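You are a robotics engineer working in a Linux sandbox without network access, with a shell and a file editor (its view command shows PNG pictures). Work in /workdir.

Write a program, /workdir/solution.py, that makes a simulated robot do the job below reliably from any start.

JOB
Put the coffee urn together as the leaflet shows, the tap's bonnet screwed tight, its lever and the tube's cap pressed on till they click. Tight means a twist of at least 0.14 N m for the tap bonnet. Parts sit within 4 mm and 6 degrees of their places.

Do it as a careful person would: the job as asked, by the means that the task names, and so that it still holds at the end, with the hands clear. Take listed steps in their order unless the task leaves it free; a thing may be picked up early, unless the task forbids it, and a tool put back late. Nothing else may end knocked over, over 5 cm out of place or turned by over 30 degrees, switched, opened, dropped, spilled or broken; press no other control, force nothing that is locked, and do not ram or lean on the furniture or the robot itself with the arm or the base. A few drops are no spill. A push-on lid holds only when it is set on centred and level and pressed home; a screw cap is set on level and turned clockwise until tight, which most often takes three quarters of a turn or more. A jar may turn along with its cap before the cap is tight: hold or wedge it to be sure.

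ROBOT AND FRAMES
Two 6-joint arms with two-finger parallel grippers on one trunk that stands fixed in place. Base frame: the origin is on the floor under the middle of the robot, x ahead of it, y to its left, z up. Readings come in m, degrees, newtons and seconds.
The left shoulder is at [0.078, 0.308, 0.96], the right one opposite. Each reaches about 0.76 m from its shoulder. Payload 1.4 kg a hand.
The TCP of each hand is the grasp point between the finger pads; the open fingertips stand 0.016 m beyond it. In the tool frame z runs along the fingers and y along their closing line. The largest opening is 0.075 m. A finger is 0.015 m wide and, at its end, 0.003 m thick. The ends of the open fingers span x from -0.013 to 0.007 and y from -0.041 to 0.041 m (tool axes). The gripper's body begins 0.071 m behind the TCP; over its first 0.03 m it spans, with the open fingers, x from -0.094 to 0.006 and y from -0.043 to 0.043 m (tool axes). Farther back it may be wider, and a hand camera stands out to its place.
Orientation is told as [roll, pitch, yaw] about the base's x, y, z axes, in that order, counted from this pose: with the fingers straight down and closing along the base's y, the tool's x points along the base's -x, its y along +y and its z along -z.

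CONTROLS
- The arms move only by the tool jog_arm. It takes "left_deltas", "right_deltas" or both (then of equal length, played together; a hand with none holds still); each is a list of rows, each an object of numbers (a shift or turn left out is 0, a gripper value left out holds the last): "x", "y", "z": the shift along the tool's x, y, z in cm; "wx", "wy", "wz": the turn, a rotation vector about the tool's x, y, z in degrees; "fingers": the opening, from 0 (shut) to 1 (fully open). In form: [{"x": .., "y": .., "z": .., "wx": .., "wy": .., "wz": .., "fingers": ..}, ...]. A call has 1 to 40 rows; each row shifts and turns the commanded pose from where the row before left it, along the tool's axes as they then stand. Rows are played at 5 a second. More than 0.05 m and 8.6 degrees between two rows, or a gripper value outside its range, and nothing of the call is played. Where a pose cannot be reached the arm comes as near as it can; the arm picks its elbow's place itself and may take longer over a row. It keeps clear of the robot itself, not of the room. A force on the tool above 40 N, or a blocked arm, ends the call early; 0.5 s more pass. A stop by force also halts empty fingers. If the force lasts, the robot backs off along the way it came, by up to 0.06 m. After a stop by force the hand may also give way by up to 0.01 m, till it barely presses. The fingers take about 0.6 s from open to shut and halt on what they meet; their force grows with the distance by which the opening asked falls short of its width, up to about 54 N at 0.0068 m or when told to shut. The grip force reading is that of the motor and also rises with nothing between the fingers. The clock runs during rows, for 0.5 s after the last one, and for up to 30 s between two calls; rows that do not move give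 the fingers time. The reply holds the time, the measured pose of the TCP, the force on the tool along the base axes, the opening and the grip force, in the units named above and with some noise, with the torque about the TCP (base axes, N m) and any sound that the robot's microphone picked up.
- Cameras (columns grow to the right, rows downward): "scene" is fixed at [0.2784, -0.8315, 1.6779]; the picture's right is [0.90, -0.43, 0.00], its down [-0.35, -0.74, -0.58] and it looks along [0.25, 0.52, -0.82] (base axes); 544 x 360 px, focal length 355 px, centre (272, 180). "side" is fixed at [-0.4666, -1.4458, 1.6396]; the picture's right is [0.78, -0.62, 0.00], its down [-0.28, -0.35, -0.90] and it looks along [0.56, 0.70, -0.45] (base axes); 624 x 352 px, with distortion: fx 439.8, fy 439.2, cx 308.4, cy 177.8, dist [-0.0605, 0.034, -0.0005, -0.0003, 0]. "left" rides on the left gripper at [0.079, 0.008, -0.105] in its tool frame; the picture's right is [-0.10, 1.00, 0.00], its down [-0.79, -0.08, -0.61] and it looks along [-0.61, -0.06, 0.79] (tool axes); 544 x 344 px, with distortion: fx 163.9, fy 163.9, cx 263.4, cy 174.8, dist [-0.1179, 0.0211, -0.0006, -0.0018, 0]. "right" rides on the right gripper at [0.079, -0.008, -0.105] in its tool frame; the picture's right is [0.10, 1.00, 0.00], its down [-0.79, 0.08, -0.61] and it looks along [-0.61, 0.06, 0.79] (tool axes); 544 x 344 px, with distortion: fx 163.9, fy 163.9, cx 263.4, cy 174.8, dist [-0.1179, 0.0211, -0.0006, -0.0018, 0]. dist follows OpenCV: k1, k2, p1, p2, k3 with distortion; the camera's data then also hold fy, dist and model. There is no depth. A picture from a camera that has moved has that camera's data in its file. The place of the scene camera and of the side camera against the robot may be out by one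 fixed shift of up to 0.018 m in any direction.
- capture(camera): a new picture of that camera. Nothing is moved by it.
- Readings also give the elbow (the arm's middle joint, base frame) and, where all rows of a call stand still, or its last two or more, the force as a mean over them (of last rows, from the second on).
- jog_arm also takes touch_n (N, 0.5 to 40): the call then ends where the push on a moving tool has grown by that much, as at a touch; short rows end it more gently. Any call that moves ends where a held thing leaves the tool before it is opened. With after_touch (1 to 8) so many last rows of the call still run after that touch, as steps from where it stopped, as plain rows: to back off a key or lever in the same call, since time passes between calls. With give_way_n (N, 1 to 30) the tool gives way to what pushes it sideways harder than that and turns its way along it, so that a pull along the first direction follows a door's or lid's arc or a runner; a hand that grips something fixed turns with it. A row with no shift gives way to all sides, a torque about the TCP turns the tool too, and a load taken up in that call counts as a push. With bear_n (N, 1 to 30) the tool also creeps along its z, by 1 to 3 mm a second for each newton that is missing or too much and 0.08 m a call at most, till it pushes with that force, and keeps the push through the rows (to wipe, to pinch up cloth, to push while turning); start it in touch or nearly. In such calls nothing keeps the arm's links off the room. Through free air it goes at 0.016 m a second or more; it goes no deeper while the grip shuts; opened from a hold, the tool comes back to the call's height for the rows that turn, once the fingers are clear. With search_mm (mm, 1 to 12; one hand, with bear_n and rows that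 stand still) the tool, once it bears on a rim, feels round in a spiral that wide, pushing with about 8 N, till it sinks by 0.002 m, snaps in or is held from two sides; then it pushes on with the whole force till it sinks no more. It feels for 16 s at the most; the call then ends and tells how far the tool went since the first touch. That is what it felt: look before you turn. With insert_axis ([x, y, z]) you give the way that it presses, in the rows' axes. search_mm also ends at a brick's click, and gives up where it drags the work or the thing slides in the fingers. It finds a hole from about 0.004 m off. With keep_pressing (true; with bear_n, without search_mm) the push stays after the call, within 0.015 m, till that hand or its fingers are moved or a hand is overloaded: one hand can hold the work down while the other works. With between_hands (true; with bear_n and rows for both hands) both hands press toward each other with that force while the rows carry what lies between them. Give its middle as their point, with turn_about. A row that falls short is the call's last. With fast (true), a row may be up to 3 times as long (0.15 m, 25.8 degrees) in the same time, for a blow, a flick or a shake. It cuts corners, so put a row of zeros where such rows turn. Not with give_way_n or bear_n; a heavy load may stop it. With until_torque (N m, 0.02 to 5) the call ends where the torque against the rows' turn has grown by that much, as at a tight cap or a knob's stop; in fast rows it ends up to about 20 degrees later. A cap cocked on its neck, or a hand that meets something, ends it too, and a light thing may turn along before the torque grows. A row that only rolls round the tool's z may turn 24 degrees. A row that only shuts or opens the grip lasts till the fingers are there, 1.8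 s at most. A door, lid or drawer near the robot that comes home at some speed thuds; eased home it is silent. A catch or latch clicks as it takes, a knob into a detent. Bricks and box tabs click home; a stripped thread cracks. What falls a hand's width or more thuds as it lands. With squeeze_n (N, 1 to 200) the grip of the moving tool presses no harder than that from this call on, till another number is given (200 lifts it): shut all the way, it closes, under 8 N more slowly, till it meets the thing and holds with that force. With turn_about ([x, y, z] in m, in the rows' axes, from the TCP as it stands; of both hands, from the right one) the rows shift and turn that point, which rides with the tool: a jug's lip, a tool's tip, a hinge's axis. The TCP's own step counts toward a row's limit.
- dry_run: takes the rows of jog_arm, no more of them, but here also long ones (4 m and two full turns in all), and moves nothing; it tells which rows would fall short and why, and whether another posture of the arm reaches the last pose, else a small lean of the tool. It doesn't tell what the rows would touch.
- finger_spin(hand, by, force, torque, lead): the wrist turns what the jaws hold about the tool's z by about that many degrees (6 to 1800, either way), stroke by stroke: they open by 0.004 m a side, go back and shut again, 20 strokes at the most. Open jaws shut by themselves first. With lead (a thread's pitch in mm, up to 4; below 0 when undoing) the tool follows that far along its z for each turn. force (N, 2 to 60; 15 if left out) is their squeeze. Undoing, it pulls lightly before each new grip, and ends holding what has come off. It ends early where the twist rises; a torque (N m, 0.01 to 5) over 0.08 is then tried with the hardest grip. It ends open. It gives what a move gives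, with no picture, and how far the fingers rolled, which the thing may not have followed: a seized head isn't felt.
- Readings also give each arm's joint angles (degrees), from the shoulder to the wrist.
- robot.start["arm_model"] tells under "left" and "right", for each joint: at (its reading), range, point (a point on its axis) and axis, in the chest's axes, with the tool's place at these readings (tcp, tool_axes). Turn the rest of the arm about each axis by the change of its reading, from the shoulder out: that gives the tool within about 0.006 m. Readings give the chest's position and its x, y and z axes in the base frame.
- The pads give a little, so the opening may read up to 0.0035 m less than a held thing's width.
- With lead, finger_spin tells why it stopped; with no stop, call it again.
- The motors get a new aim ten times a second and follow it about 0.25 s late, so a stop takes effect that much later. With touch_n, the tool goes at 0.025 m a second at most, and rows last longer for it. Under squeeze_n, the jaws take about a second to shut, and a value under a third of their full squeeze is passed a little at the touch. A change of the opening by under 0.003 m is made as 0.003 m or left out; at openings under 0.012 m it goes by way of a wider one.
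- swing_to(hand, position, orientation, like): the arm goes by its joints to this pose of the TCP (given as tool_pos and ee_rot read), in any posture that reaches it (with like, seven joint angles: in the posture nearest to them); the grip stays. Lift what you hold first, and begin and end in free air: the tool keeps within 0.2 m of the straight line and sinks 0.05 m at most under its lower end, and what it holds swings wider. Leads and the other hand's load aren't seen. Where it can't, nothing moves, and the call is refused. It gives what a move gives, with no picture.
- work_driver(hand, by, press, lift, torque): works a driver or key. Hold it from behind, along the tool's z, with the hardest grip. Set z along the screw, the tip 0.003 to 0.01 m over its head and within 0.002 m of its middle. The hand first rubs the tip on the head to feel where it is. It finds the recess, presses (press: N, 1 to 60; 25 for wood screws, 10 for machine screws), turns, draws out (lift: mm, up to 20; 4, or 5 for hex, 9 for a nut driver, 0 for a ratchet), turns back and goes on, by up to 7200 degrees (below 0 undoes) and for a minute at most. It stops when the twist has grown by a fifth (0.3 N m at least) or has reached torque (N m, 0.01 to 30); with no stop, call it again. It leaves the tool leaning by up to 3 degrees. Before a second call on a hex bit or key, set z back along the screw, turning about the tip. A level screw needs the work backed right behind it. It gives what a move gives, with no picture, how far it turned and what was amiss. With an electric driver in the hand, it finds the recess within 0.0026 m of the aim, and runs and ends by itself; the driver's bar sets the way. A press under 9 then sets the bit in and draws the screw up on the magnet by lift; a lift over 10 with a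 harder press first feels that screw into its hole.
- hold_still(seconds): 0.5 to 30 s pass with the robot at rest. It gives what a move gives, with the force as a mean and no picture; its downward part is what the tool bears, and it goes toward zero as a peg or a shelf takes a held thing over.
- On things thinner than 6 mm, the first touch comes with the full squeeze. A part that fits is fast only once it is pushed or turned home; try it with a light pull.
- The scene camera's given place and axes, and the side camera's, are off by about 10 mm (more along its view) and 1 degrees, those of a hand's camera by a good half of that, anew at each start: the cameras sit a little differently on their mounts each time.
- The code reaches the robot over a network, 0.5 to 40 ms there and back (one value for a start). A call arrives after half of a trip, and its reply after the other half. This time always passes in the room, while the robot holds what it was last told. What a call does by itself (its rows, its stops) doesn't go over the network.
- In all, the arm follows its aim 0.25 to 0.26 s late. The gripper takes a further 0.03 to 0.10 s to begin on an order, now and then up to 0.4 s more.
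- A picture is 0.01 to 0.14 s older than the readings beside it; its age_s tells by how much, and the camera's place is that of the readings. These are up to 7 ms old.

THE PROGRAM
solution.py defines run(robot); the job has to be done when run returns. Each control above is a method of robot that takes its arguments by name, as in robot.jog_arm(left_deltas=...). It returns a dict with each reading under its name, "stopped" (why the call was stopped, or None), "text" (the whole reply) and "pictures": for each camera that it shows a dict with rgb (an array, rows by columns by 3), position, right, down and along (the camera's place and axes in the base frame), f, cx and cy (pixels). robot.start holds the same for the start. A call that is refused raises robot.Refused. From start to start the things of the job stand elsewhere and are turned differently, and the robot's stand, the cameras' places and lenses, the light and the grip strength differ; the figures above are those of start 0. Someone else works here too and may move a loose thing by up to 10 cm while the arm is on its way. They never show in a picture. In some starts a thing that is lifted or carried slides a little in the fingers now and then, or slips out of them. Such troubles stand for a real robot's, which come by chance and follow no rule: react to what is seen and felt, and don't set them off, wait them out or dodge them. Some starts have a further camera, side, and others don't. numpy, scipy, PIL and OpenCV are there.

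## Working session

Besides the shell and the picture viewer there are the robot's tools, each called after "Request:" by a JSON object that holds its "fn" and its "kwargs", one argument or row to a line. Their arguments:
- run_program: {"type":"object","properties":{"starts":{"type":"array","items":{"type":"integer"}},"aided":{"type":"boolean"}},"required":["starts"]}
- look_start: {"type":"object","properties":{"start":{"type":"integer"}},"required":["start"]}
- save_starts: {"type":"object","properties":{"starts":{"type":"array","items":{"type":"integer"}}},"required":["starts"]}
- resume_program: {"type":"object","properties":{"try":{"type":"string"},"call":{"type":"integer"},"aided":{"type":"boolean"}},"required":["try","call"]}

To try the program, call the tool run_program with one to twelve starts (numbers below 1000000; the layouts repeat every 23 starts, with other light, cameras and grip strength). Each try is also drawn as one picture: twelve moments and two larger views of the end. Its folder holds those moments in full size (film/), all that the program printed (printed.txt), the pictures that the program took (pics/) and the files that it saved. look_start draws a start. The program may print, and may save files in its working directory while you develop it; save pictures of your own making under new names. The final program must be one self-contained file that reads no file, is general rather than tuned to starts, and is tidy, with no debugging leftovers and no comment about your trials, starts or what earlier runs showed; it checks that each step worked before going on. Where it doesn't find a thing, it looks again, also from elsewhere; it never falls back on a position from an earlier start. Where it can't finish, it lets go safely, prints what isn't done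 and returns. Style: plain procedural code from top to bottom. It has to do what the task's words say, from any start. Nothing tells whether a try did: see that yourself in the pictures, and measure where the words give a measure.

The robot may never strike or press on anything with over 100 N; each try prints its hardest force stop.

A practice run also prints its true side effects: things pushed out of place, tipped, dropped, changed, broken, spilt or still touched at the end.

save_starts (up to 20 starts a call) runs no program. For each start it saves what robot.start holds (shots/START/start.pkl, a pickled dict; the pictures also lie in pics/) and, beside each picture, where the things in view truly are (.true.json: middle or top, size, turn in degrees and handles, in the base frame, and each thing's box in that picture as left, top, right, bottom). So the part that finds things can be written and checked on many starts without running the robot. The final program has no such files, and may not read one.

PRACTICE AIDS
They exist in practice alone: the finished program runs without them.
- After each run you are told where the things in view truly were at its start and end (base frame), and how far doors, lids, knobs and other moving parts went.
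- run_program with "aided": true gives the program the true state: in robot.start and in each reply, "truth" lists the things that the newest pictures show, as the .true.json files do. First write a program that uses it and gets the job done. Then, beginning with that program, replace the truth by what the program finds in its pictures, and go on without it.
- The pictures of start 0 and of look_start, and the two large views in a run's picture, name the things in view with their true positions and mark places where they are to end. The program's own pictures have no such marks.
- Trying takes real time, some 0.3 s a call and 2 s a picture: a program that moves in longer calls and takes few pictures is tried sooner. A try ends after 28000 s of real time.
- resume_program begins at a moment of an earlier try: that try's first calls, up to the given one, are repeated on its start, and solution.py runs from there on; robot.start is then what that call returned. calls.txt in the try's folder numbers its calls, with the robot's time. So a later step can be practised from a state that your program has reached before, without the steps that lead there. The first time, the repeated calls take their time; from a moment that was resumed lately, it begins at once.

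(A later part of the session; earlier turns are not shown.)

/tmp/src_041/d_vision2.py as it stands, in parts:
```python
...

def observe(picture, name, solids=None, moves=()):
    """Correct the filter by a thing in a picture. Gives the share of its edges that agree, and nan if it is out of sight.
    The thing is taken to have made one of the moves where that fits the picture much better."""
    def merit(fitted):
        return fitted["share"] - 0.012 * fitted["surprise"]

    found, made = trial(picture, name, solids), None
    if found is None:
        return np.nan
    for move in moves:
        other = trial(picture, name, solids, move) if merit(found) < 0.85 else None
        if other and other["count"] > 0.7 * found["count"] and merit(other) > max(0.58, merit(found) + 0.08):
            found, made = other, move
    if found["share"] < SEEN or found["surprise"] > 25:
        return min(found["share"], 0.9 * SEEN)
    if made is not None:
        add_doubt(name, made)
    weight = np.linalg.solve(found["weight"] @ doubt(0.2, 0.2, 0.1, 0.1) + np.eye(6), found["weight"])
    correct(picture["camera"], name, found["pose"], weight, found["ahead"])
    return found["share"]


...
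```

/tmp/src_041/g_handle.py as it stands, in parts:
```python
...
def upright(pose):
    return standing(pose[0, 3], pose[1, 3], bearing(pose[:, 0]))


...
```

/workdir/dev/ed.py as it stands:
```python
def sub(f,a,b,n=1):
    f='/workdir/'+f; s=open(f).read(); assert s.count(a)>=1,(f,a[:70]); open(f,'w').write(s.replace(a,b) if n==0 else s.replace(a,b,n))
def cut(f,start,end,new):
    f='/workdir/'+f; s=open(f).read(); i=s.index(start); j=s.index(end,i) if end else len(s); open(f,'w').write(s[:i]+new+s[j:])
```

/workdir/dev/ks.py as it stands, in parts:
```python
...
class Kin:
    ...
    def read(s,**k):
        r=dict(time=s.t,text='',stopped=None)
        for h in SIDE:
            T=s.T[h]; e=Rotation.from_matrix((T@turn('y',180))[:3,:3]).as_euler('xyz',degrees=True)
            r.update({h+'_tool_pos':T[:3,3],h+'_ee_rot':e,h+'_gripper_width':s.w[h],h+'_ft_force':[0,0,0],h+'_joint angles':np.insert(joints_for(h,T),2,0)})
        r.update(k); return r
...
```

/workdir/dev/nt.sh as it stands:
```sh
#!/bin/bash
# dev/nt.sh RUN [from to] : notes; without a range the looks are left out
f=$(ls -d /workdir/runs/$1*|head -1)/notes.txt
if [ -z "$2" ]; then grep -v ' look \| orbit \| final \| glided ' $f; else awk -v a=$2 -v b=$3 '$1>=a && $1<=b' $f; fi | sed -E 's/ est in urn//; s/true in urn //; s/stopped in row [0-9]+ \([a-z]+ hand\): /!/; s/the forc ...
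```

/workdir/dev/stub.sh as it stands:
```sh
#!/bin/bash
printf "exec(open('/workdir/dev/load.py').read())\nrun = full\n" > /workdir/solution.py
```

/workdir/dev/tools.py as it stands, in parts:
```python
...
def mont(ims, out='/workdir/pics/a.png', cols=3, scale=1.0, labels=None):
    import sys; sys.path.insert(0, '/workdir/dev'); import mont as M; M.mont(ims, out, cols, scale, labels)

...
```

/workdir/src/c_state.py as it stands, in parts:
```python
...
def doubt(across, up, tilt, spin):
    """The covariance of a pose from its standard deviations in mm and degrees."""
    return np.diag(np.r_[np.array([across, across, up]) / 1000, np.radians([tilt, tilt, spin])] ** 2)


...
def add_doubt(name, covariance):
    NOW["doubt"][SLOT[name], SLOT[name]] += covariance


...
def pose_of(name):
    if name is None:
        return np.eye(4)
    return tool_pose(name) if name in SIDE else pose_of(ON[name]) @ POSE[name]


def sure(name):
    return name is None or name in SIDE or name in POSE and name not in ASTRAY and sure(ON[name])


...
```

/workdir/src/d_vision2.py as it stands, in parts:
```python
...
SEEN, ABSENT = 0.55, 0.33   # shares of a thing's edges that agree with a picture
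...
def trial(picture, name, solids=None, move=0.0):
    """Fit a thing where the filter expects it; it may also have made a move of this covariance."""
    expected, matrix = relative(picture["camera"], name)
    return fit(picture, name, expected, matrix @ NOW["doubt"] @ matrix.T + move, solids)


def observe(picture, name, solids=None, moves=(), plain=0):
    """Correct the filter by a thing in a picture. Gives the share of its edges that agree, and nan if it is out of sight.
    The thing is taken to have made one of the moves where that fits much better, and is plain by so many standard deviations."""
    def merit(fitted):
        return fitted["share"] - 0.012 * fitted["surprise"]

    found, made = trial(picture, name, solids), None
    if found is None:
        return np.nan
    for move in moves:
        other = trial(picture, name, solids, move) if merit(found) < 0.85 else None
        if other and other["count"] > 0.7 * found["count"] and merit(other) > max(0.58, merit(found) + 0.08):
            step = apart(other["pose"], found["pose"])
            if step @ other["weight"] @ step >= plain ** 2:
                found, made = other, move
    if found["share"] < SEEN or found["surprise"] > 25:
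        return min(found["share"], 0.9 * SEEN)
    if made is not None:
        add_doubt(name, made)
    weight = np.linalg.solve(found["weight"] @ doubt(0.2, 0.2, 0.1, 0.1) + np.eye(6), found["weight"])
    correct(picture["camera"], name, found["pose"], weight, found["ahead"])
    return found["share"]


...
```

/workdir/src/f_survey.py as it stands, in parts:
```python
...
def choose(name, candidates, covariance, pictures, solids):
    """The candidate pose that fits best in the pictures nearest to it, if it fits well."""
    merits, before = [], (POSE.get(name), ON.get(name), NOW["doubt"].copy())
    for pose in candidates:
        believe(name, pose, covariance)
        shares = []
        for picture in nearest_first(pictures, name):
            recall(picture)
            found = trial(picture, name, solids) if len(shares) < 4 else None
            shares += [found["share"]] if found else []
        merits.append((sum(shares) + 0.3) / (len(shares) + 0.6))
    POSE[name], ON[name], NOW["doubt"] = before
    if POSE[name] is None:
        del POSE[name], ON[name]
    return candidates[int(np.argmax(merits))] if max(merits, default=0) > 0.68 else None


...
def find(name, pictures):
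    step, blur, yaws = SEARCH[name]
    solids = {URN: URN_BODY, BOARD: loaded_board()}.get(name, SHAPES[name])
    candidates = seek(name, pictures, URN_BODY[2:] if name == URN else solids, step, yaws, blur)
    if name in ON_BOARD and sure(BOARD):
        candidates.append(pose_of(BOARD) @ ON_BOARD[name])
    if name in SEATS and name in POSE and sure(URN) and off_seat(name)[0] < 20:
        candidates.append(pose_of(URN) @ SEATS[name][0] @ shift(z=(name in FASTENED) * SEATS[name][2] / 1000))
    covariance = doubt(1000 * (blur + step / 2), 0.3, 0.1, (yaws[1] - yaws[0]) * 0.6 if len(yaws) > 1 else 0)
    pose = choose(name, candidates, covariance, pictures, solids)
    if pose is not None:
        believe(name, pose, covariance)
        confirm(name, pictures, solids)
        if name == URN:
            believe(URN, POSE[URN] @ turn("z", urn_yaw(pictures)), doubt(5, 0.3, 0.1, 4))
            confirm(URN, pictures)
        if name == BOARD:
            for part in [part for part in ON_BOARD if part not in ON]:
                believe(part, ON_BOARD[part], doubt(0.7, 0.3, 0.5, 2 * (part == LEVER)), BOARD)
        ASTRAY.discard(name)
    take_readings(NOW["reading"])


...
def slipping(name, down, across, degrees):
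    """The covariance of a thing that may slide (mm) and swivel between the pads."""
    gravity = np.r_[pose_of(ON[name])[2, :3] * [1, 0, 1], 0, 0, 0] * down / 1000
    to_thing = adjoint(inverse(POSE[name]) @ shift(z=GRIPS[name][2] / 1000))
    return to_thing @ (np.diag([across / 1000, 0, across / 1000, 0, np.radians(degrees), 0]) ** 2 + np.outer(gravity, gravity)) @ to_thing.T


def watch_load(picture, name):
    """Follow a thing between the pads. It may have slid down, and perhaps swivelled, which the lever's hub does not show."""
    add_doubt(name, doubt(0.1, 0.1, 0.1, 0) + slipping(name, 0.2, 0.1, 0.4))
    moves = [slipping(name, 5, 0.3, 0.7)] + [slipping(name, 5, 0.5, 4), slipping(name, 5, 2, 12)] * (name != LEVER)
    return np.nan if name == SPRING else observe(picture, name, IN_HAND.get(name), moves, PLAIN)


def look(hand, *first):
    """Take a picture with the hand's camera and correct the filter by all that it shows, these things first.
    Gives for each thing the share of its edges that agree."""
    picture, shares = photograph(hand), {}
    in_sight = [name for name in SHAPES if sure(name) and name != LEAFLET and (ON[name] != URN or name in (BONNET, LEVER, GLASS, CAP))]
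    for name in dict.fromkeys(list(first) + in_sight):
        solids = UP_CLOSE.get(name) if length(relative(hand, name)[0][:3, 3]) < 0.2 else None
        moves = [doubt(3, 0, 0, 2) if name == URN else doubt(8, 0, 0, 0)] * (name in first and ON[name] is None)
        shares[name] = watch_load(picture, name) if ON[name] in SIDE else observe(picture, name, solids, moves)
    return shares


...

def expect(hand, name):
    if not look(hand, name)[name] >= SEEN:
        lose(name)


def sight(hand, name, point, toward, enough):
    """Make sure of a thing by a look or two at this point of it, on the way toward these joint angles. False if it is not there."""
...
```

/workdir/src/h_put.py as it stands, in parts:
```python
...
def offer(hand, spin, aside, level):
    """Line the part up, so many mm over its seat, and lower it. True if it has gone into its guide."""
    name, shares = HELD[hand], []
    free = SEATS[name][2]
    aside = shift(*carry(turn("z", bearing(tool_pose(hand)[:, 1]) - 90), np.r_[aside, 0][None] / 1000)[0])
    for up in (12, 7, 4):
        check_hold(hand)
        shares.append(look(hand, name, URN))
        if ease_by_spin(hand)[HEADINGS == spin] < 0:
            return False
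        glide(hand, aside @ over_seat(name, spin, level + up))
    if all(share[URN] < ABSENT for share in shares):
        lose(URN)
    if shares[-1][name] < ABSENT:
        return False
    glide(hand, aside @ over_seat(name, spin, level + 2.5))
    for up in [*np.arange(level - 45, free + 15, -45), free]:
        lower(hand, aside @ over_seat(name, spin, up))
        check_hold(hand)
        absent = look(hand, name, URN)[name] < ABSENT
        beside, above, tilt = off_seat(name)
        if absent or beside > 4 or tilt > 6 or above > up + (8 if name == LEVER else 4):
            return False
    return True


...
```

View /workdir/pics/a.png

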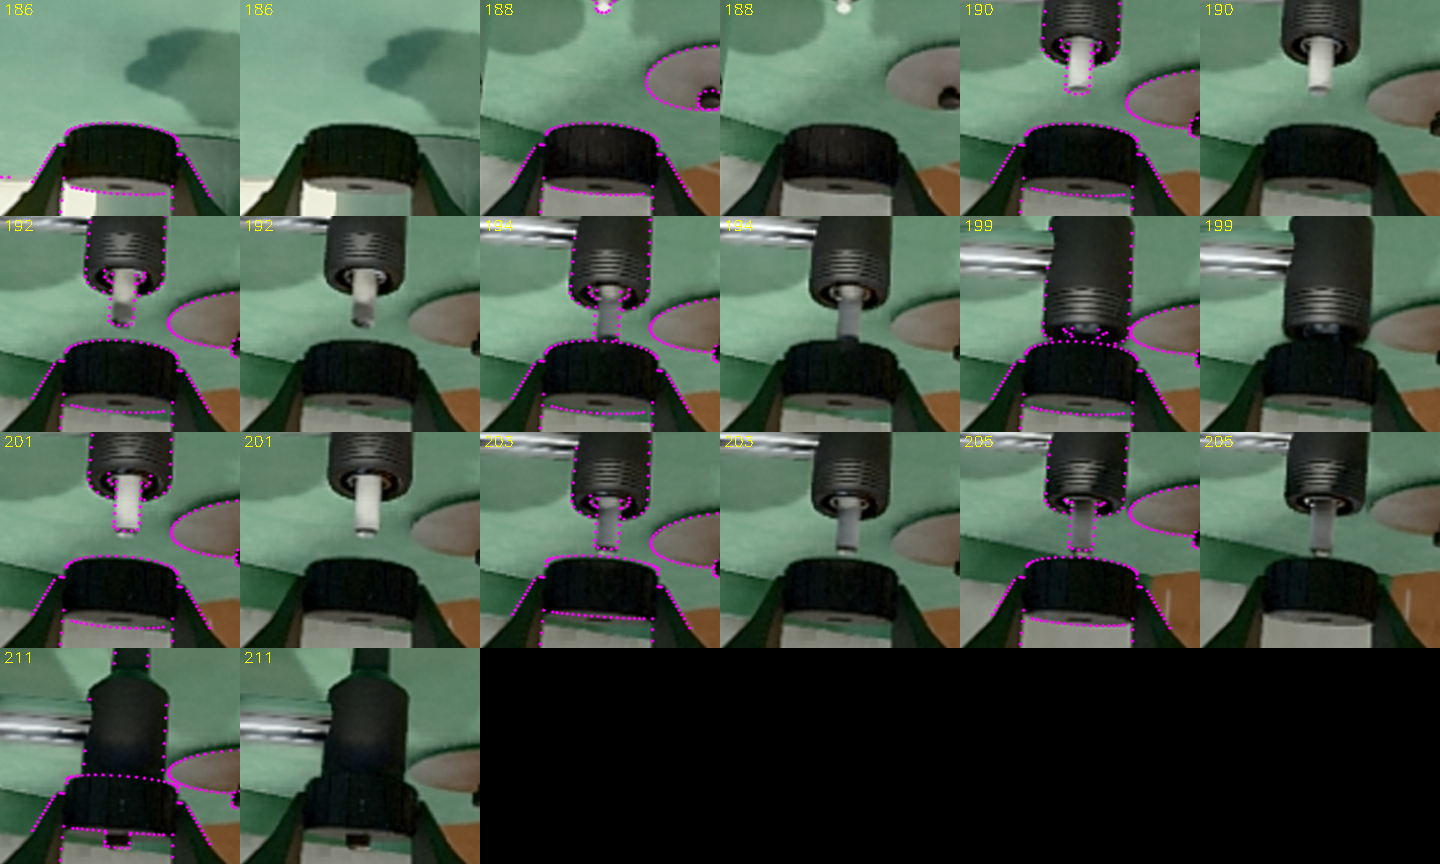

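```bash
cd /workdir; cat > /tmp/e5.py <<'EOF'
exec(open('/workdir/dev/ed.py').read())
cut('src/d_vision2.py','def observe(','    if found["share"] < SEEN or','''def observe(picture, name, solids=None, moves=()):
    """Correct the filter by a thing in a picture. Gives the share of its edges that agree, and nan if it is out of sight.
    Each move is a covariance and the merit below which it is tried; the thing has made it if that fits much better."""
    def merit(fitted):
        return fitted["share"] - 0.012 * fitted["surprise"]

    found, made = trial(picture, name, solids), None
    if found is None:
        return np.nan
    for move, below in moves:
        other = trial(picture, name, solids, move) if merit(found) < below else None
        if other and other["count"] > 0.7 * found["count"] and merit(other) > max(0.58, merit(found) + 0.08):
            found, made = other, move
''')
cut('src/f_survey.py','def watch_load(','def look(hand','''def watch_load(picture, name):
    """Follow a thing between the pads. It may have slid down, and perhaps swivelled, which only the long things show well."""
    add_doubt(name, doubt(0.1, 0.1, 0.1, 0) + slipping(name, 0.2, 0.1, 0.4))
    below = {LEVER: -1, BONNET: 0.4, CAP: 0.4, BASKET: 0.6, SPREADER: 0.6, LID: 0.6}.get(name, 0.85)
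    moves = [(slipping(name, 5, 0.3, 0.7), 0.85), (slipping(name, 5, 0.5, 4), below), (slipping(name, 5, 2, 12), below)]
    return np.nan if name == SPRING else observe(picture, name, IN_HAND.get(name), moves)


''')
sub('src/f_survey.py','moves = [doubt(3, 0, 0, 2) if name == URN else doubt(8, 0, 0, 0)] *','moves = [(doubt(3, 0, 0, 2) if name == URN else doubt(8, 0, 0, 0), 0.85)] *')
sub('src/h_put.py','above > up + (8 if name == LEVER else 4):','above > up + 4:')
EOF
python3 /tmp/e5.py; for p in lever bonnet plunger tube cap; do Q=1 python3 dev/ih.py "04[13]" $p "[(0,0),(2,0),(7,3),(0,8)]"; done; grep -h glided runs/043*/notes.txt | awk '{k=NR%4; a[k]+=$4*$4; b[k]+=$5*$5; c[k]+=$6*$6; n[k]++} END {for (k=1;k<=4;k++) print k, sqrt(a[k%4]/n[k%4]), sqrt(b[k%4]/n[k%4]), sqrt(c[k%4]/n[k%4])}'; grep -h -B3 aligned runs/043*/notes.txt | grep glided | awk '{k=NR%2; a[k]+=$4*$4; b[k]+=$5*$5; c[k]+=$6*$6; n[k]++} END {for (k=1;k<=2;k++) print "last two", k, sqrt(a[k%2]/n[k%2]), sqrt(b[k%2]/n[k%2]), sqrt(c[k%2]/n[k%2])}'
```

```text
lever (0, 0) mean [-0.1 -0.  -0.1  0.1] rms [0.2 0.1 0.4 0.4] | (2, 0) mean [-0.3 -0.   0.9 -0.2] rms [0.4 0.1 1.2 0.5] | (7, 3) mean [-0.9 -0.   6.8  2.9] rms [1.  0.1 6.8 2.9] | (0, 8) mean [-1.4  0.  -0.5  8.4] rms [1.5 0.1 0.6 8.5]
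bonnet (0, 0) mean [ 0.4 -0.  -0.4  0. ] rms [0.5 0.  1.9 1.3] | (2, 0) mean [ 0.4 -0.  -0.4  0. ] rms [0.5 0.1 1.9 1.3] | (7, 3) mean [ 0.3 -0.  -0.4  0.8] rms [0.4 0.  1.9 1.5] | (0, 8) mean [ 0.   0.  -0.9  3.5] rms [0.3 0.1 2.  3.9]
plunger (0, 0) mean [ 0.6 -0.1 -0.3 -0.6] rms [0.7 0.1 0.5 0.7] | (2, 0) mean [ 0.9 -0.1 -0.5 -0.9] rms [1.  0.1 0.8 1.1] | (7, 3) mean [-0.6 -0.   0.4  1. ] rms [0.8 0.1 0.7 1.2] | (0, 8) mean [-4.2  0.1  2.8  5.7] rms [4.2 0.1 2.8 5.8]
tube (0, 0) mean [ 0.4 -0.1  0.4 -0.3] rms [0.4 0.1 0.5 0.4] | (2, 0) mean [ 0.2 -0.1  0.5 -0.2] rms [0.3 0.1 0.6 0.3] | (7, 3) mean [ 0.2 -0.1  0.5  0. ] rms [0.3 0.1 0.6 0.2] | (0, 8) mean [-0.5 -0.1  0.3  2.8] rms [1.1 0.1 0.3 4.2]
cap (0, 0) mean [ 0.3  0.   0.7 -0.5] rms [0.3 0.  0.7 0.5] | (2, 0) mean [ 0.1  0.   0.7 -0.4] rms [0.1 0.  0.7 0.4] | (7, 3) mean [-0.   0.   0.8  0.3] rms [0.  0.  0.8 0.3] | (0, 8) mean [-1.6  0.   0.3  5.9] rms [1.6 0.  0.3 5.9]
1 0.792825 0.552914 1.12409
2 0.765786 0.3589 0.918721
3 0.759011 0.557433 1.04193
4 0.541227 0.637832 0.823289
last two 1 0.671007 0.514053 1.02286
last two 2 0.751665 0.408044 0.81348
```

```bash
cd /workdir; W=250 dev/nt.sh 043_start4 74 79;  W=250 dev/nt.sh 043_start4 101 105;  W=250 dev/nt.sh 043_start4 164 168; W=250 dev/nt.sh 043_start4 338 345; python3 - <<'EOF'
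import cv2, numpy as np, sys
sys.path.insert(0,'dev'); from mont import mont
ims=[];L=[]
for n in (77,79,103,105,166,168):
    im=cv2.imread(f'runs/043_start4/dbg/{n:04d}.png')
    if im is None: continue
    im=im[...,::-1]; h=im.shape[0]//2
    ims.append(im[:h]); L.append(n)
mont(ims,'pics/a.png',2,0.7,L)
EOF
```

```text
75 124s LET GO  stem [-72.5 -352.2 1.3] tilt 0.5 | [-74.5 -350.8] z [0. 190.] tilt 0 yaw 75
76 124s look right stem 0.75/143/0 urn 0.69/267/1 cap 1.00/23/2 basket 0.99/97/0 plate 0.91/86/1 lid 0.94/18/0 
79 131s look right !urn 0.51/164/11 !stem 0.51/47/2 basket 0.93/76/6 
79 131s TROUBLE the  urn is not where it was ['bring_urn_near', 'haul', 'approach', 'expect', 'lose'] ['F [-0.8, -0.2, -0.8] w 13.4 ', 'F [1.3, 0.5, -0.7] w 28.8 '] [(' urn', [0.637, 0.149, 0.87], 0, 96.0)]
103 176s look right urn 0.66/196/3 basket 1.00/29/0 
105 178s look right !urn 0.49/155/1 basket 1.00/53/1 
105 178s TROUBLE the  urn is not where it was ['bring_urn_near', 'haul', 'approach', 'expect', 'lose'] ['F [0.4, 0.1, 1.0] w 13.4 ', 'F [0.7, 0.9, 1.3] w 27.8 '] [(' urn', [0.637, 0.149, 0.87], 0, 96.0)]
166 276s look right urn 0.64/190/1 
168 278s look right !urn 0.52/155/2 basket 1.00/22/2 
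168 278s TROUBLE the  urn is not where it was ['bring_urn_near', 'haul', 'approach', 'expect', 'lose'] ['F [-0.4, -0.4, -0.9] w 14.1 ', 'F [-2.6, -1.3, -1.5] w 28.2 '] [(' urn', [0.605, 0.165, 0.87], 0, 114.0)]
339 514s LET GO  spring [165.1 0.7 115.3] tilt 0.1 | [165.8 1.2] z [96. 112.] tilt 0 yaw 109
340 514s look left urn 0.82/186/3 !spring 0.33/9/1 board 1.00/13/1 !tube 0.52/211/0 lid 0.86/83/2 
343 519s look left urn 0.86/278/1 board 1.00/69/0 lever 0.91/22/0 tube 1.00/57/1 bonnet 1.00/20/0 cap 1.00/13/1 stem 0.90/42/0 plate 1.00/34/1 lid 1.00/87/0 
344 519s look right urn 0.66/247/0 board 1.00/33/0 lever 1.00/25/0 tube 0.91/35/0 bonnet 1.00/10/0 cap 0.88/17/0 stem 0.78/82/0 !basket 0.52/54/0 plate 1.00/62/0 lid 1.00/9/0 [ WARN:0@0.007] global loadsave.cpp:275 findDecoder imread_('runs/043_start4/dbg/0077.png'): can't open/read file: check file path/integrity
```

View /workdir/pics/a.png

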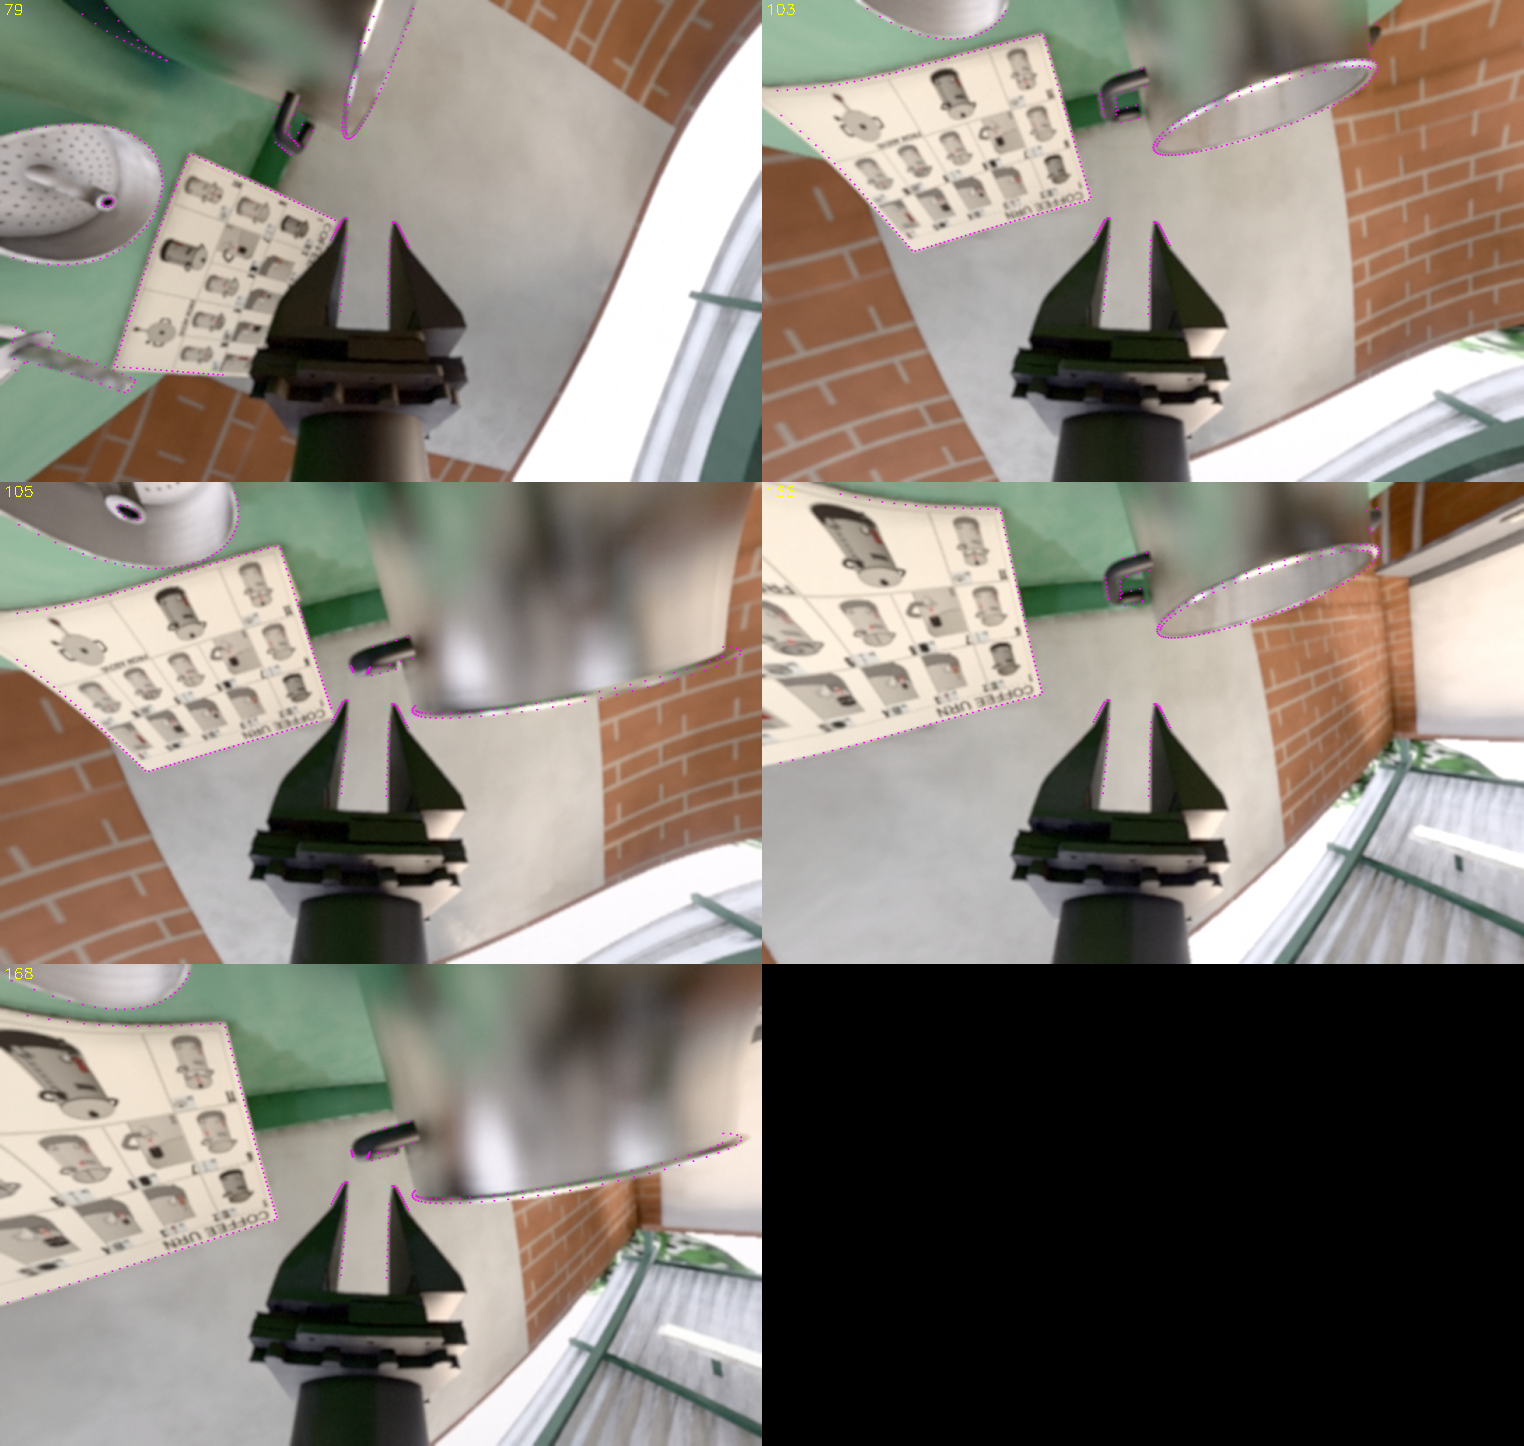

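```bash
cd /workdir; cat > /tmp/e6.py <<'EOF'
exec(open('/workdir/dev/ed.py').read())
sub('src/f_survey.py','''def expect(hand, name):
    if not look(hand, name)[name] >= SEEN:
''','''def expect(hand, name):
    """Less is asked of the urn: it mirrors what is round it."""
    if not look(hand, name)[name] >= (0.75 * SEEN if name == URN else SEEN):
''')
sub('src/f_survey.py','if max(merits, default=0) > 0.68 else None','if max(merits, default=0) > 0.68 - 0.02 * NOW["setbacks"] else None')
sub('src/f_survey.py','''    if name in ON_BOARD and sure(BOARD):
        candidates.append''','''    if name in POSE:
        candidates.append(upright(pose_of(name)))
    if name in ON_BOARD and sure(BOARD):
        candidates.append''')
EOF
python3 /tmp/e6.py; dev/stub.sh; cat dev/ks.sh; timeout 400 dev/ks.sh 0 2 | tail -5 | cut -c1-200
```

```text
#!/bin/bash
export OMP_NUM_THREADS=1 OPENBLAS_NUM_THREADS=1
cd /workdir
timeout 560 python3 dev/ks.py "range($1,$2,2)" > /tmp/k0.txt 2>&1 &
timeout 560 python3 dev/ks.py "range($1+1,$2,2)" > /tmp/k1.txt 2>&1
wait; cat /tmp/k0.txt /tmp/k1.txt
The urn is put together.
0 ok 501s sim 12s cpu R:stem25 (down 0.48 -0.42) R:urn30 (tap 0.61 -0.12 173) R:urn30 (tap 0.53 -0.10 167) L:plun30 L:spri30 L:bonn30 ..........L:leve52 R:tube50 R:cap30 R:stem30 R:bask45 R:plat35 L:l
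The urn is put together.
1 ok 490s sim 8s cpu R:bonn15 (down 0.48 -0.18) L:urn71 (handle 0.52 0.03 76) L:plun30 L:spri30 L:bonn45 .............L:leve35 L:tube50 L:cap40 R:stem45 R:bask50 R:plat45 L:lid45
```

Request:
{"fn": "run_program", "kwargs": {
  "starts": [6,7,22,4,8,10,11,12],
  "aided": true
}}

```text
start 6: the program ran to its end; ended at 983 s after 680 calls; force stops 0; side effects: none; picture: runs/044_start6/film.png
truly, at the start (base frame, m): coffee urn middle [0.701, -0.04, 0.87], turned -166.0 degrees; tap plunger middle [0.44, 0.278, 0.789], turned -99.0 degrees; tap spring middle [0.432, 0.223, 0.77], turned -99.0 degrees; sight tube middle [0.414, 0.11, 0.831], turned -99.0 degrees; pump stem middle [0.447, -0.232, 0.835], turned -171.0 degrees; coffee basket middle [0.626, -0.325, 0.775], turned -179.0 degrees; spreader plate middle [0.467, -0.529, 0.748], turned 26.0 degrees; urn lid middle [0.666, 0.293, 0.764], turned -86.0 degrees; tap bonnet middle [0.475, -0.133, 0.749], turned -70.0 degrees; tap lever middle [0.423, 0.166, 0.788], turned -99.0 degrees; tube cap middle [0.418, -0.043, 0.752], turned 118.0 degrees; tap parts board middle [0.427, 0.194, 0.756], turned -99.0 degrees
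truly, at the end (base frame, m): coffee urn middle [0.507, -0.063, 0.87], turned 161.0 degrees; tap plunger middle [0.547, 0.053, 0.845], turned -173.0 degrees; sight tube middle [0.422, -0.003, 0.91], turned 170.0 degrees; pump stem middle [0.493, -0.103, 0.885], turned 150.0 degrees; coffee basket middle [0.493, -0.104, 0.937], turned 154.0 degrees; spreader plate middle [0.494, -0.103, 0.972], turned 30.0 degrees; urn lid middle [0.488, -0.099, 1.02], turned -116.0 degrees; tap bonnet middle [0.547, 0.053, 0.851], turned -99.0 degrees; tube cap middle [0.422, -0.004, 0.99], turned 40.0 degrees
Setback: the tap bonnet is not where it was
Setback: the right arm was stopped: stopped in row 6 (right hand): the held thing left the tool; the commanded pose is now the measured one
Setback: the spreader plate has slipped out of the right hand
Setback: the right hand was stopped: stopped in row 4 (right hand): the held thing left the tool; the commanded pose is now the measured one
Setback: the spreader plate has slipped out of the right hand
The urn is put together.

start 7: the program ran to its end; ended at 702 s after 497 calls; force stops 0; side effects: none; picture: runs/044_start7/film.png
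truly, at the start (base frame, m): coffee urn middle [0.607, 0.006, 0.87], turned -87.0 degrees; tap plunger middle [0.405, 0.434, 0.789], turned -73.0 degrees; tap spring middle [0.421, 0.381, 0.77], turned -73.0 degrees; sight tube middle [0.454, 0.271, 0.831], turned -73.0 degrees; pump stem middle [0.516, -0.211, 0.835], turned 54.0 degrees; coffee basket middle [0.701, -0.264, 0.775], turned 140.0 degrees; spreader plate middle [0.556, -0.468, 0.748], turned 170.0 degrees; urn lid middle [0.63, 0.411, 0.764], turned -125.0 degrees; tap bonnet middle [0.534, 0.202, 0.749], turned 54.0 degrees; tap lever middle [0.438, 0.326, 0.788], turned -73.0 degrees; tube cap middle [0.399, 0.066, 0.752], turned -163.0 degrees; tap parts board middle [0.43, 0.352, 0.756], turned -73.0 degrees
truly, at the end (base frame, m): coffee urn middle [0.498, -0.009, 0.87], turned -80.0 degrees; tap plunger middle [0.378, -0.03, 0.845], turned -150.0 degrees; sight tube middle [0.488, -0.112, 0.91], turned -110.0 degrees; pump stem middle [0.539, -0.002, 0.885], turned 74.0 degrees; coffee basket middle [0.539, -0.002, 0.937], turned 173.0 degrees; spreader plate middle [0.54, -0.002, 0.972], turned -139.0 degrees; urn lid middle [0.541, -0.002, 1.015], turned -164.0 degrees; tap bonnet middle [0.378, -0.03, 0.851], turned 10.0 degrees; tap lever middle [0.378, -0.03, 0.887], turned -71.0 degrees; tube cap middle [0.487, -0.112, 0.99], turned -142.0 degrees; tap parts board middle [0.43, 0.352, 0.756], turned -73.0 degrees
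The urn is put together.

start 22: the program ran to its end; ended at 1100 s after 770 calls; force stops 0; side effects: none; picture: runs/044_start22/film.png
truly, at the start (base frame, m): coffee urn middle [0.608, -0.077, 0.87], turned -82.0 degrees; tap plunger middle [0.428, 0.298, 0.789], turned -102.0 degrees; tap spring middle [0.416, 0.244, 0.77], turned -102.0 degrees; sight tube middle [0.393, 0.132, 0.831], turned -102.0 degrees; pump stem middle [0.324, -0.366, 0.835], turned 87.0 degrees; coffee basket middle [0.597, -0.332, 0.775], turned 2.0 degrees; spreader plate middle [0.465, -0.603, 0.748], turned 36.0 degrees; urn lid middle [0.798, 0.216, 0.764], turned -21.0 degrees; tap bonnet middle [0.373, -0.237, 0.749], turned 171.0 degrees; tap lever middle [0.404, 0.187, 0.788], turned -102.0 degrees; tube cap middle [0.479, -0.316, 0.752], turned 73.0 degrees; tap parts board middle [0.41, 0.215, 0.756], turned -102.0 degrees
truly, at the end (base frame, m): coffee urn middle [0.515, -0.057, 0.87], turned -86.0 degrees; tap plunger middle [0.392, -0.065, 0.845], turned -130.0 degrees; tap spring middle [0.392, -0.066, 0.844], turned -82.0 degrees; sight tube middle [0.493, -0.158, 0.91], turned -136.0 degrees; pump stem middle [0.557, -0.054, 0.885], turned 122.0 degrees; coffee basket middle [0.557, -0.054, 0.937], turned 26.0 degrees; spreader plate middle [0.545, -0.057, 0.985], turned 103.0 degrees; urn lid middle [0.798, 0.216, 0.764], turned -21.0 degrees; tap bonnet middle [0.392, -0.065, 0.851], turned -161.0 degrees; tap lever middle [0.392, -0.065, 0.887], turned -86.0 degrees; tube cap middle [0.493, -0.158, 0.99], turned 97.0 degrees
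Setback: the right arm was stopped: stopped in row 5 (right hand): the held thing left the tool; the commanded pose is now the measured one
Setback: the spreader plate has slipped out of the right hand
Setback: the spreader plate is not found
Setback: the spreader plate is not found
Setback: the spreader plate is not found
Setback: the spreader plate is not found
Setback: the spreader plate is not found
Setback: the spreader plate is not found
Not done: the urn still lacks the spreader plate, urn lid.

start 4: the program ran to its end; ended at 1020 s after 796 calls; force stops 0; side effects: none; picture: runs/044_start4/film.png
truly, at the start (base frame, m): coffee urn middle [0.637, 0.149, 0.87], turned 96.0 degrees; tap plunger middle [0.397, 0.396, 0.789], turned -85.0 degrees; tap spring middle [0.401, 0.341, 0.77], turned -85.0 degrees; sight tube middle [0.411, 0.227, 0.831], turned -85.0 degrees; pump stem middle [0.427, -0.193, 0.835], turned -180.0 degrees; coffee basket middle [0.612, -0.1, 0.775], turned -98.0 degrees; spreader plate middle [0.588, -0.328, 0.748], turned 59.0 degrees; urn lid middle [0.604, 0.41, 0.764], turned -91.0 degrees; tap bonnet middle [0.425, 0.537, 0.749], turned -2.0 degrees; tap lever middle [0.406, 0.284, 0.788], turned -85.0 degrees; tube cap middle [0.475, -0.051, 0.752], turned 126.0 degrees; tap parts board middle [0.404, 0.312, 0.756], turned -85.0 degrees
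truly, at the end (base frame, m): coffee urn middle [0.504, 0.171, 0.87], turned -169.0 degrees; tap plunger middle [0.479, 0.29, 0.845], turned -98.0 degrees; sight tube middle [0.4, 0.178, 0.91], turned -58.0 degrees; pump stem middle [0.512, 0.128, 0.885], turned -159.0 degrees; coffee basket middle [0.512, 0.128, 0.937], turned -126.0 degrees; spreader plate middle [0.511, 0.128, 0.972], turned 100.0 degrees; urn lid middle [0.513, 0.128, 1.015], turned -121.0 degrees; tap bonnet middle [0.48, 0.291, 0.851], turned -39.0 degrees; tap lever middle [0.479, 0.29, 0.887], turned 13.0 degrees; tube cap middle [0.401, 0.179, 0.99], turned 107.0 degrees; tap parts board middle [0.404, 0.312, 0.756], turned -85.0 degrees
Setback: there is no free place for the urn lid
Setback: there is no free place for the urn lid
Setback: there is no free place for the urn lid
The urn is put together.

start 8: the program ran to its end; ended at 647 s after 465 calls; force stops 0; side effects: none; picture: runs/044_start8/film.png
truly, at the start (base frame, m): coffee urn middle [0.627, 0.124, 0.87], turned -177.0 degrees; tap plunger middle [0.36, 0.349, 0.789], turned -96.0 degrees; tap spring middle [0.354, 0.295, 0.77], turned -96.0 degrees; sight tube middle [0.341, 0.18, 0.831], turned -96.0 degrees; pump stem middle [0.487, -0.181, 0.835], turned 147.0 degrees; coffee basket middle [0.655, -0.182, 0.775], turned 114.0 degrees; spreader plate middle [0.461, -0.361, 0.748], turned 154.0 degrees; urn lid middle [0.606, 0.44, 0.764], turned 52.0 degrees; tap bonnet middle [0.43, 0.358, 0.749], turned 92.0 degrees; tap lever middle [0.348, 0.237, 0.788], turned -96.0 degrees; tube cap middle [0.404, 0.088, 0.752], turned -82.0 degrees; tap parts board middle [0.351, 0.265,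 0.756], turned -96.0 degrees
truly, at the end (base frame, m): coffee urn middle [0.515, 0.063, 0.87], turned -142.0 degrees; tap plunger middle [0.439, 0.16, 0.845], turned -161.0 degrees; sight tube middle [0.419, 0.024, 0.91], turned -122.0 degrees; pump stem middle [0.541, 0.029, 0.885], turned 165.0 degrees; coffee basket middle [0.541, 0.029, 0.937], turned 171.0 degrees; spreader plate middle [0.541, 0.03, 0.972], turned -158.0 degrees; urn lid middle [0.542, 0.029, 1.015], turned 9.0 degrees; tap bonnet middle [0.44, 0.16, 0.851], turned 36.0 degrees; tap lever middle [0.439, 0.161, 0.887], turned 36.0 degrees; tube cap middle [0.419, 0.025, 0.99], turned -115.0 degrees; tap parts board middle [0.351, 0.265, 0.756], turned -96.0 degrees
The urn is put together.

start 10: the program ran to its end; ended at 987 s after 648 calls; force stops 0; side effects: none; picture: runs/044_start10/film.png
truly, at the start (base frame, m): coffee urn middle [0.662, -0.1, 0.87], turned -94.0 degrees; tap plunger middle [0.461, 0.192, 0.789], turned -90.0 degrees; tap spring middle [0.461, 0.137, 0.77], turned -90.0 degrees; sight tube middle [0.462, 0.022, 0.831], turned -90.0 degrees; pump stem middle [0.394, -0.271, 0.835], turned 127.0 degrees; coffee basket middle [0.571, -0.327, 0.775], turned 2.0 degrees; spreader plate middle [0.496, -0.535, 0.748], turned 176.0 degrees; urn lid middle [0.723, 0.232, 0.764], turned -112.0 degrees; tap bonnet middle [0.492, 0.301, 0.749], turned -42.0 degrees; tap lever middle [0.462, 0.079, 0.788], turned -90.0 degrees; tube cap middle [0.41, -0.129, 0.752], turned -64.0 degrees; tap parts board middle [0.462, 0.107, 0.756], turned -90.0 degrees
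truly, at the end (base frame, m): coffee urn middle [0.474, -0.311, 0.87], turned -100.0 degrees; tap plunger middle [0.353, -0.288, 0.845], turned -112.0 degrees; tap spring middle [0.353, -0.287, 0.844], turned -76.0 degrees; sight tube middle [0.427, -0.403, 0.91], turned -112.0 degrees; pump stem middle [0.515, -0.318, 0.885], turned 138.0 degrees; coffee basket middle [0.514, -0.318, 0.937], turned 21.0 degrees; spreader plate middle [0.515, -0.318, 0.972], turned -145.0 degrees; urn lid middle [0.723, 0.232, 0.764], turned -112.0 degrees; tap bonnet middle [0.353, -0.289, 0.851], turned -74.0 degrees; tap lever middle [0.353, -0.288, 0.887], turned -93.0 degrees; tube cap middle [0.428, -0.403, 0.99], turned -85.0 degrees
Setback: the urn lid cannot be taken so that it goes in
Setback: the urn lid cannot be taken so that it goes in
Setback: the urn lid cannot be taken so that it goes in
Setback: the urn lid cannot be taken so that it goes in
Setback: the urn lid cannot be taken so that it goes in
Setback: the urn lid cannot be taken so that it goes in
Setback: the urn lid cannot be taken so that it goes in
Setback: the urn lid cannot be taken so that it goes in
Not done: the urn still lacks the urn lid.

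start 11: the program ran to its end; ended at 981 s after 637 calls; force stops 0; side effects: none; picture: runs/044_start11/film.png
truly, at the start (base frame, m): coffee urn middle [0.664, -0.117, 0.87], turned -91.0 degrees; tap plunger middle [0.408, 0.284, 0.789], turned -55.0 degrees; tap spring middle [0.439, 0.239, 0.77], turned -55.0 degrees; sight tube middle [0.505, 0.145, 0.831], turned -55.0 degrees; pump stem middle [0.433, -0.268, 0.835], turned 22.0 degrees; coffee basket middle [0.676, -0.358, 0.775], turned -76.0 degrees; spreader plate middle [0.53, -0.596, 0.748], turned -168.0 degrees; urn lid middle [0.782, 0.186, 0.764], turned 118.0 degrees; tap bonnet middle [0.457, -0.077, 0.749], turned -73.0 degrees; tap lever middle [0.473, 0.191, 0.788], turned -55.0 degrees; tube cap middle [0.525, -0.451, 0.752], turned 10.0 degrees; tap parts board middle [0.456, 0.214, 0.756], turned -55.0 degrees
truly, at the end (base frame, m): coffee urn middle [0.484, -0.078, 0.87], turned -107.0 degrees; tap plunger middle [0.367, -0.041, 0.845], turned -99.0 degrees; sight tube middle [0.427, -0.165, 0.91], turned -77.0 degrees; pump stem middle [0.433, -0.268, 0.835], turned 22.0 degrees; coffee basket middle [0.676, -0.358, 0.775], turned -76.0 degrees; spreader plate middle [0.53, -0.596, 0.748], turned -168.0 degrees; urn lid middle [0.782, 0.186, 0.764], turned 118.0 degrees; tap bonnet middle [0.367, -0.041, 0.851], turned -56.0 degrees; tap lever middle [0.367, -0.041, 0.887], turned -106.0 degrees; tube cap middle [0.92, -0.087, 0.755], turned 26.0 degrees
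Setback: the right arm was stopped: stopped in row 10 (right hand): the held thing left the tool; the commanded pose is now the measured one
Setback: the tube cap has slipped out of the right hand
Setback: the tube cap is not where it was
Setback: the tube cap is not found
Setback: the tube cap is not found
Setback: the tube cap is not where it was
Setback: the tube cap is not found
Setback: the tube cap is not where it was
Not done: the urn still lacks the tube cap, pump stem, coffee basket, spreader plate, urn lid.

start 12: the program ran to its end; ended at 784 s after 539 calls; force stops 0; side effects: none; picture: runs/044_start12/film.png
truly, at the start (base frame, m): coffee urn middle [0.709, 0.136, 0.87], turned -48.0 degrees; tap plunger middle [0.445, 0.34, 0.789], turned -82.0 degrees; tap spring middle [0.453, 0.285, 0.77], turned -82.0 degrees; sight tube middle [0.468, 0.171, 0.831], turned -82.0 degrees; pump stem middle [0.481, -0.019, 0.835], turned -73.0 degrees; coffee basket middle [0.694, -0.201, 0.775], turned -100.0 degrees; spreader plate middle [0.516, -0.3, 0.748], turned -161.0 degrees; urn lid middle [0.715, 0.538, 0.764], turned -178.0 degrees; tap bonnet middle [0.484, 0.498, 0.749], turned 107.0 degrees; tap lever middle [0.46, 0.228, 0.788], turned -82.0 degrees; tube cap middle [0.463, -0.148, 0.752], turned -161.0 degrees; tap parts board middle [0.456, 0.255, 0.756], turned -82.0 degrees
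truly, at the end (base frame, m): coffee urn middle [0.51, -0.016, 0.87], turned -62.0 degrees; tap plunger middle [0.402, -0.073, 0.845], turned -143.0 degrees; tap spring middle [0.402, -0.072, 0.844], turned -123.0 degrees; sight tube middle [0.531, -0.117, 0.91], turned -82.0 degrees; pump stem middle [0.547, 0.003, 0.885], turned -71.0 degrees; coffee basket middle [0.547, 0.003, 0.937], turned -71.0 degrees; spreader plate middle [0.547, 0.004, 0.972], turned -123.0 degrees; urn lid middle [0.546, 0.005, 1.015], turned 133.0 degrees; tap bonnet middle [0.402, -0.074, 0.851], turned 53.0 degrees; tap lever middle [0.402, -0.073, 0.887], turned -60.0 degrees; tube cap middle [0.532, -0.117, 0.99], turned -172.0 degrees
The urn is put together.
```

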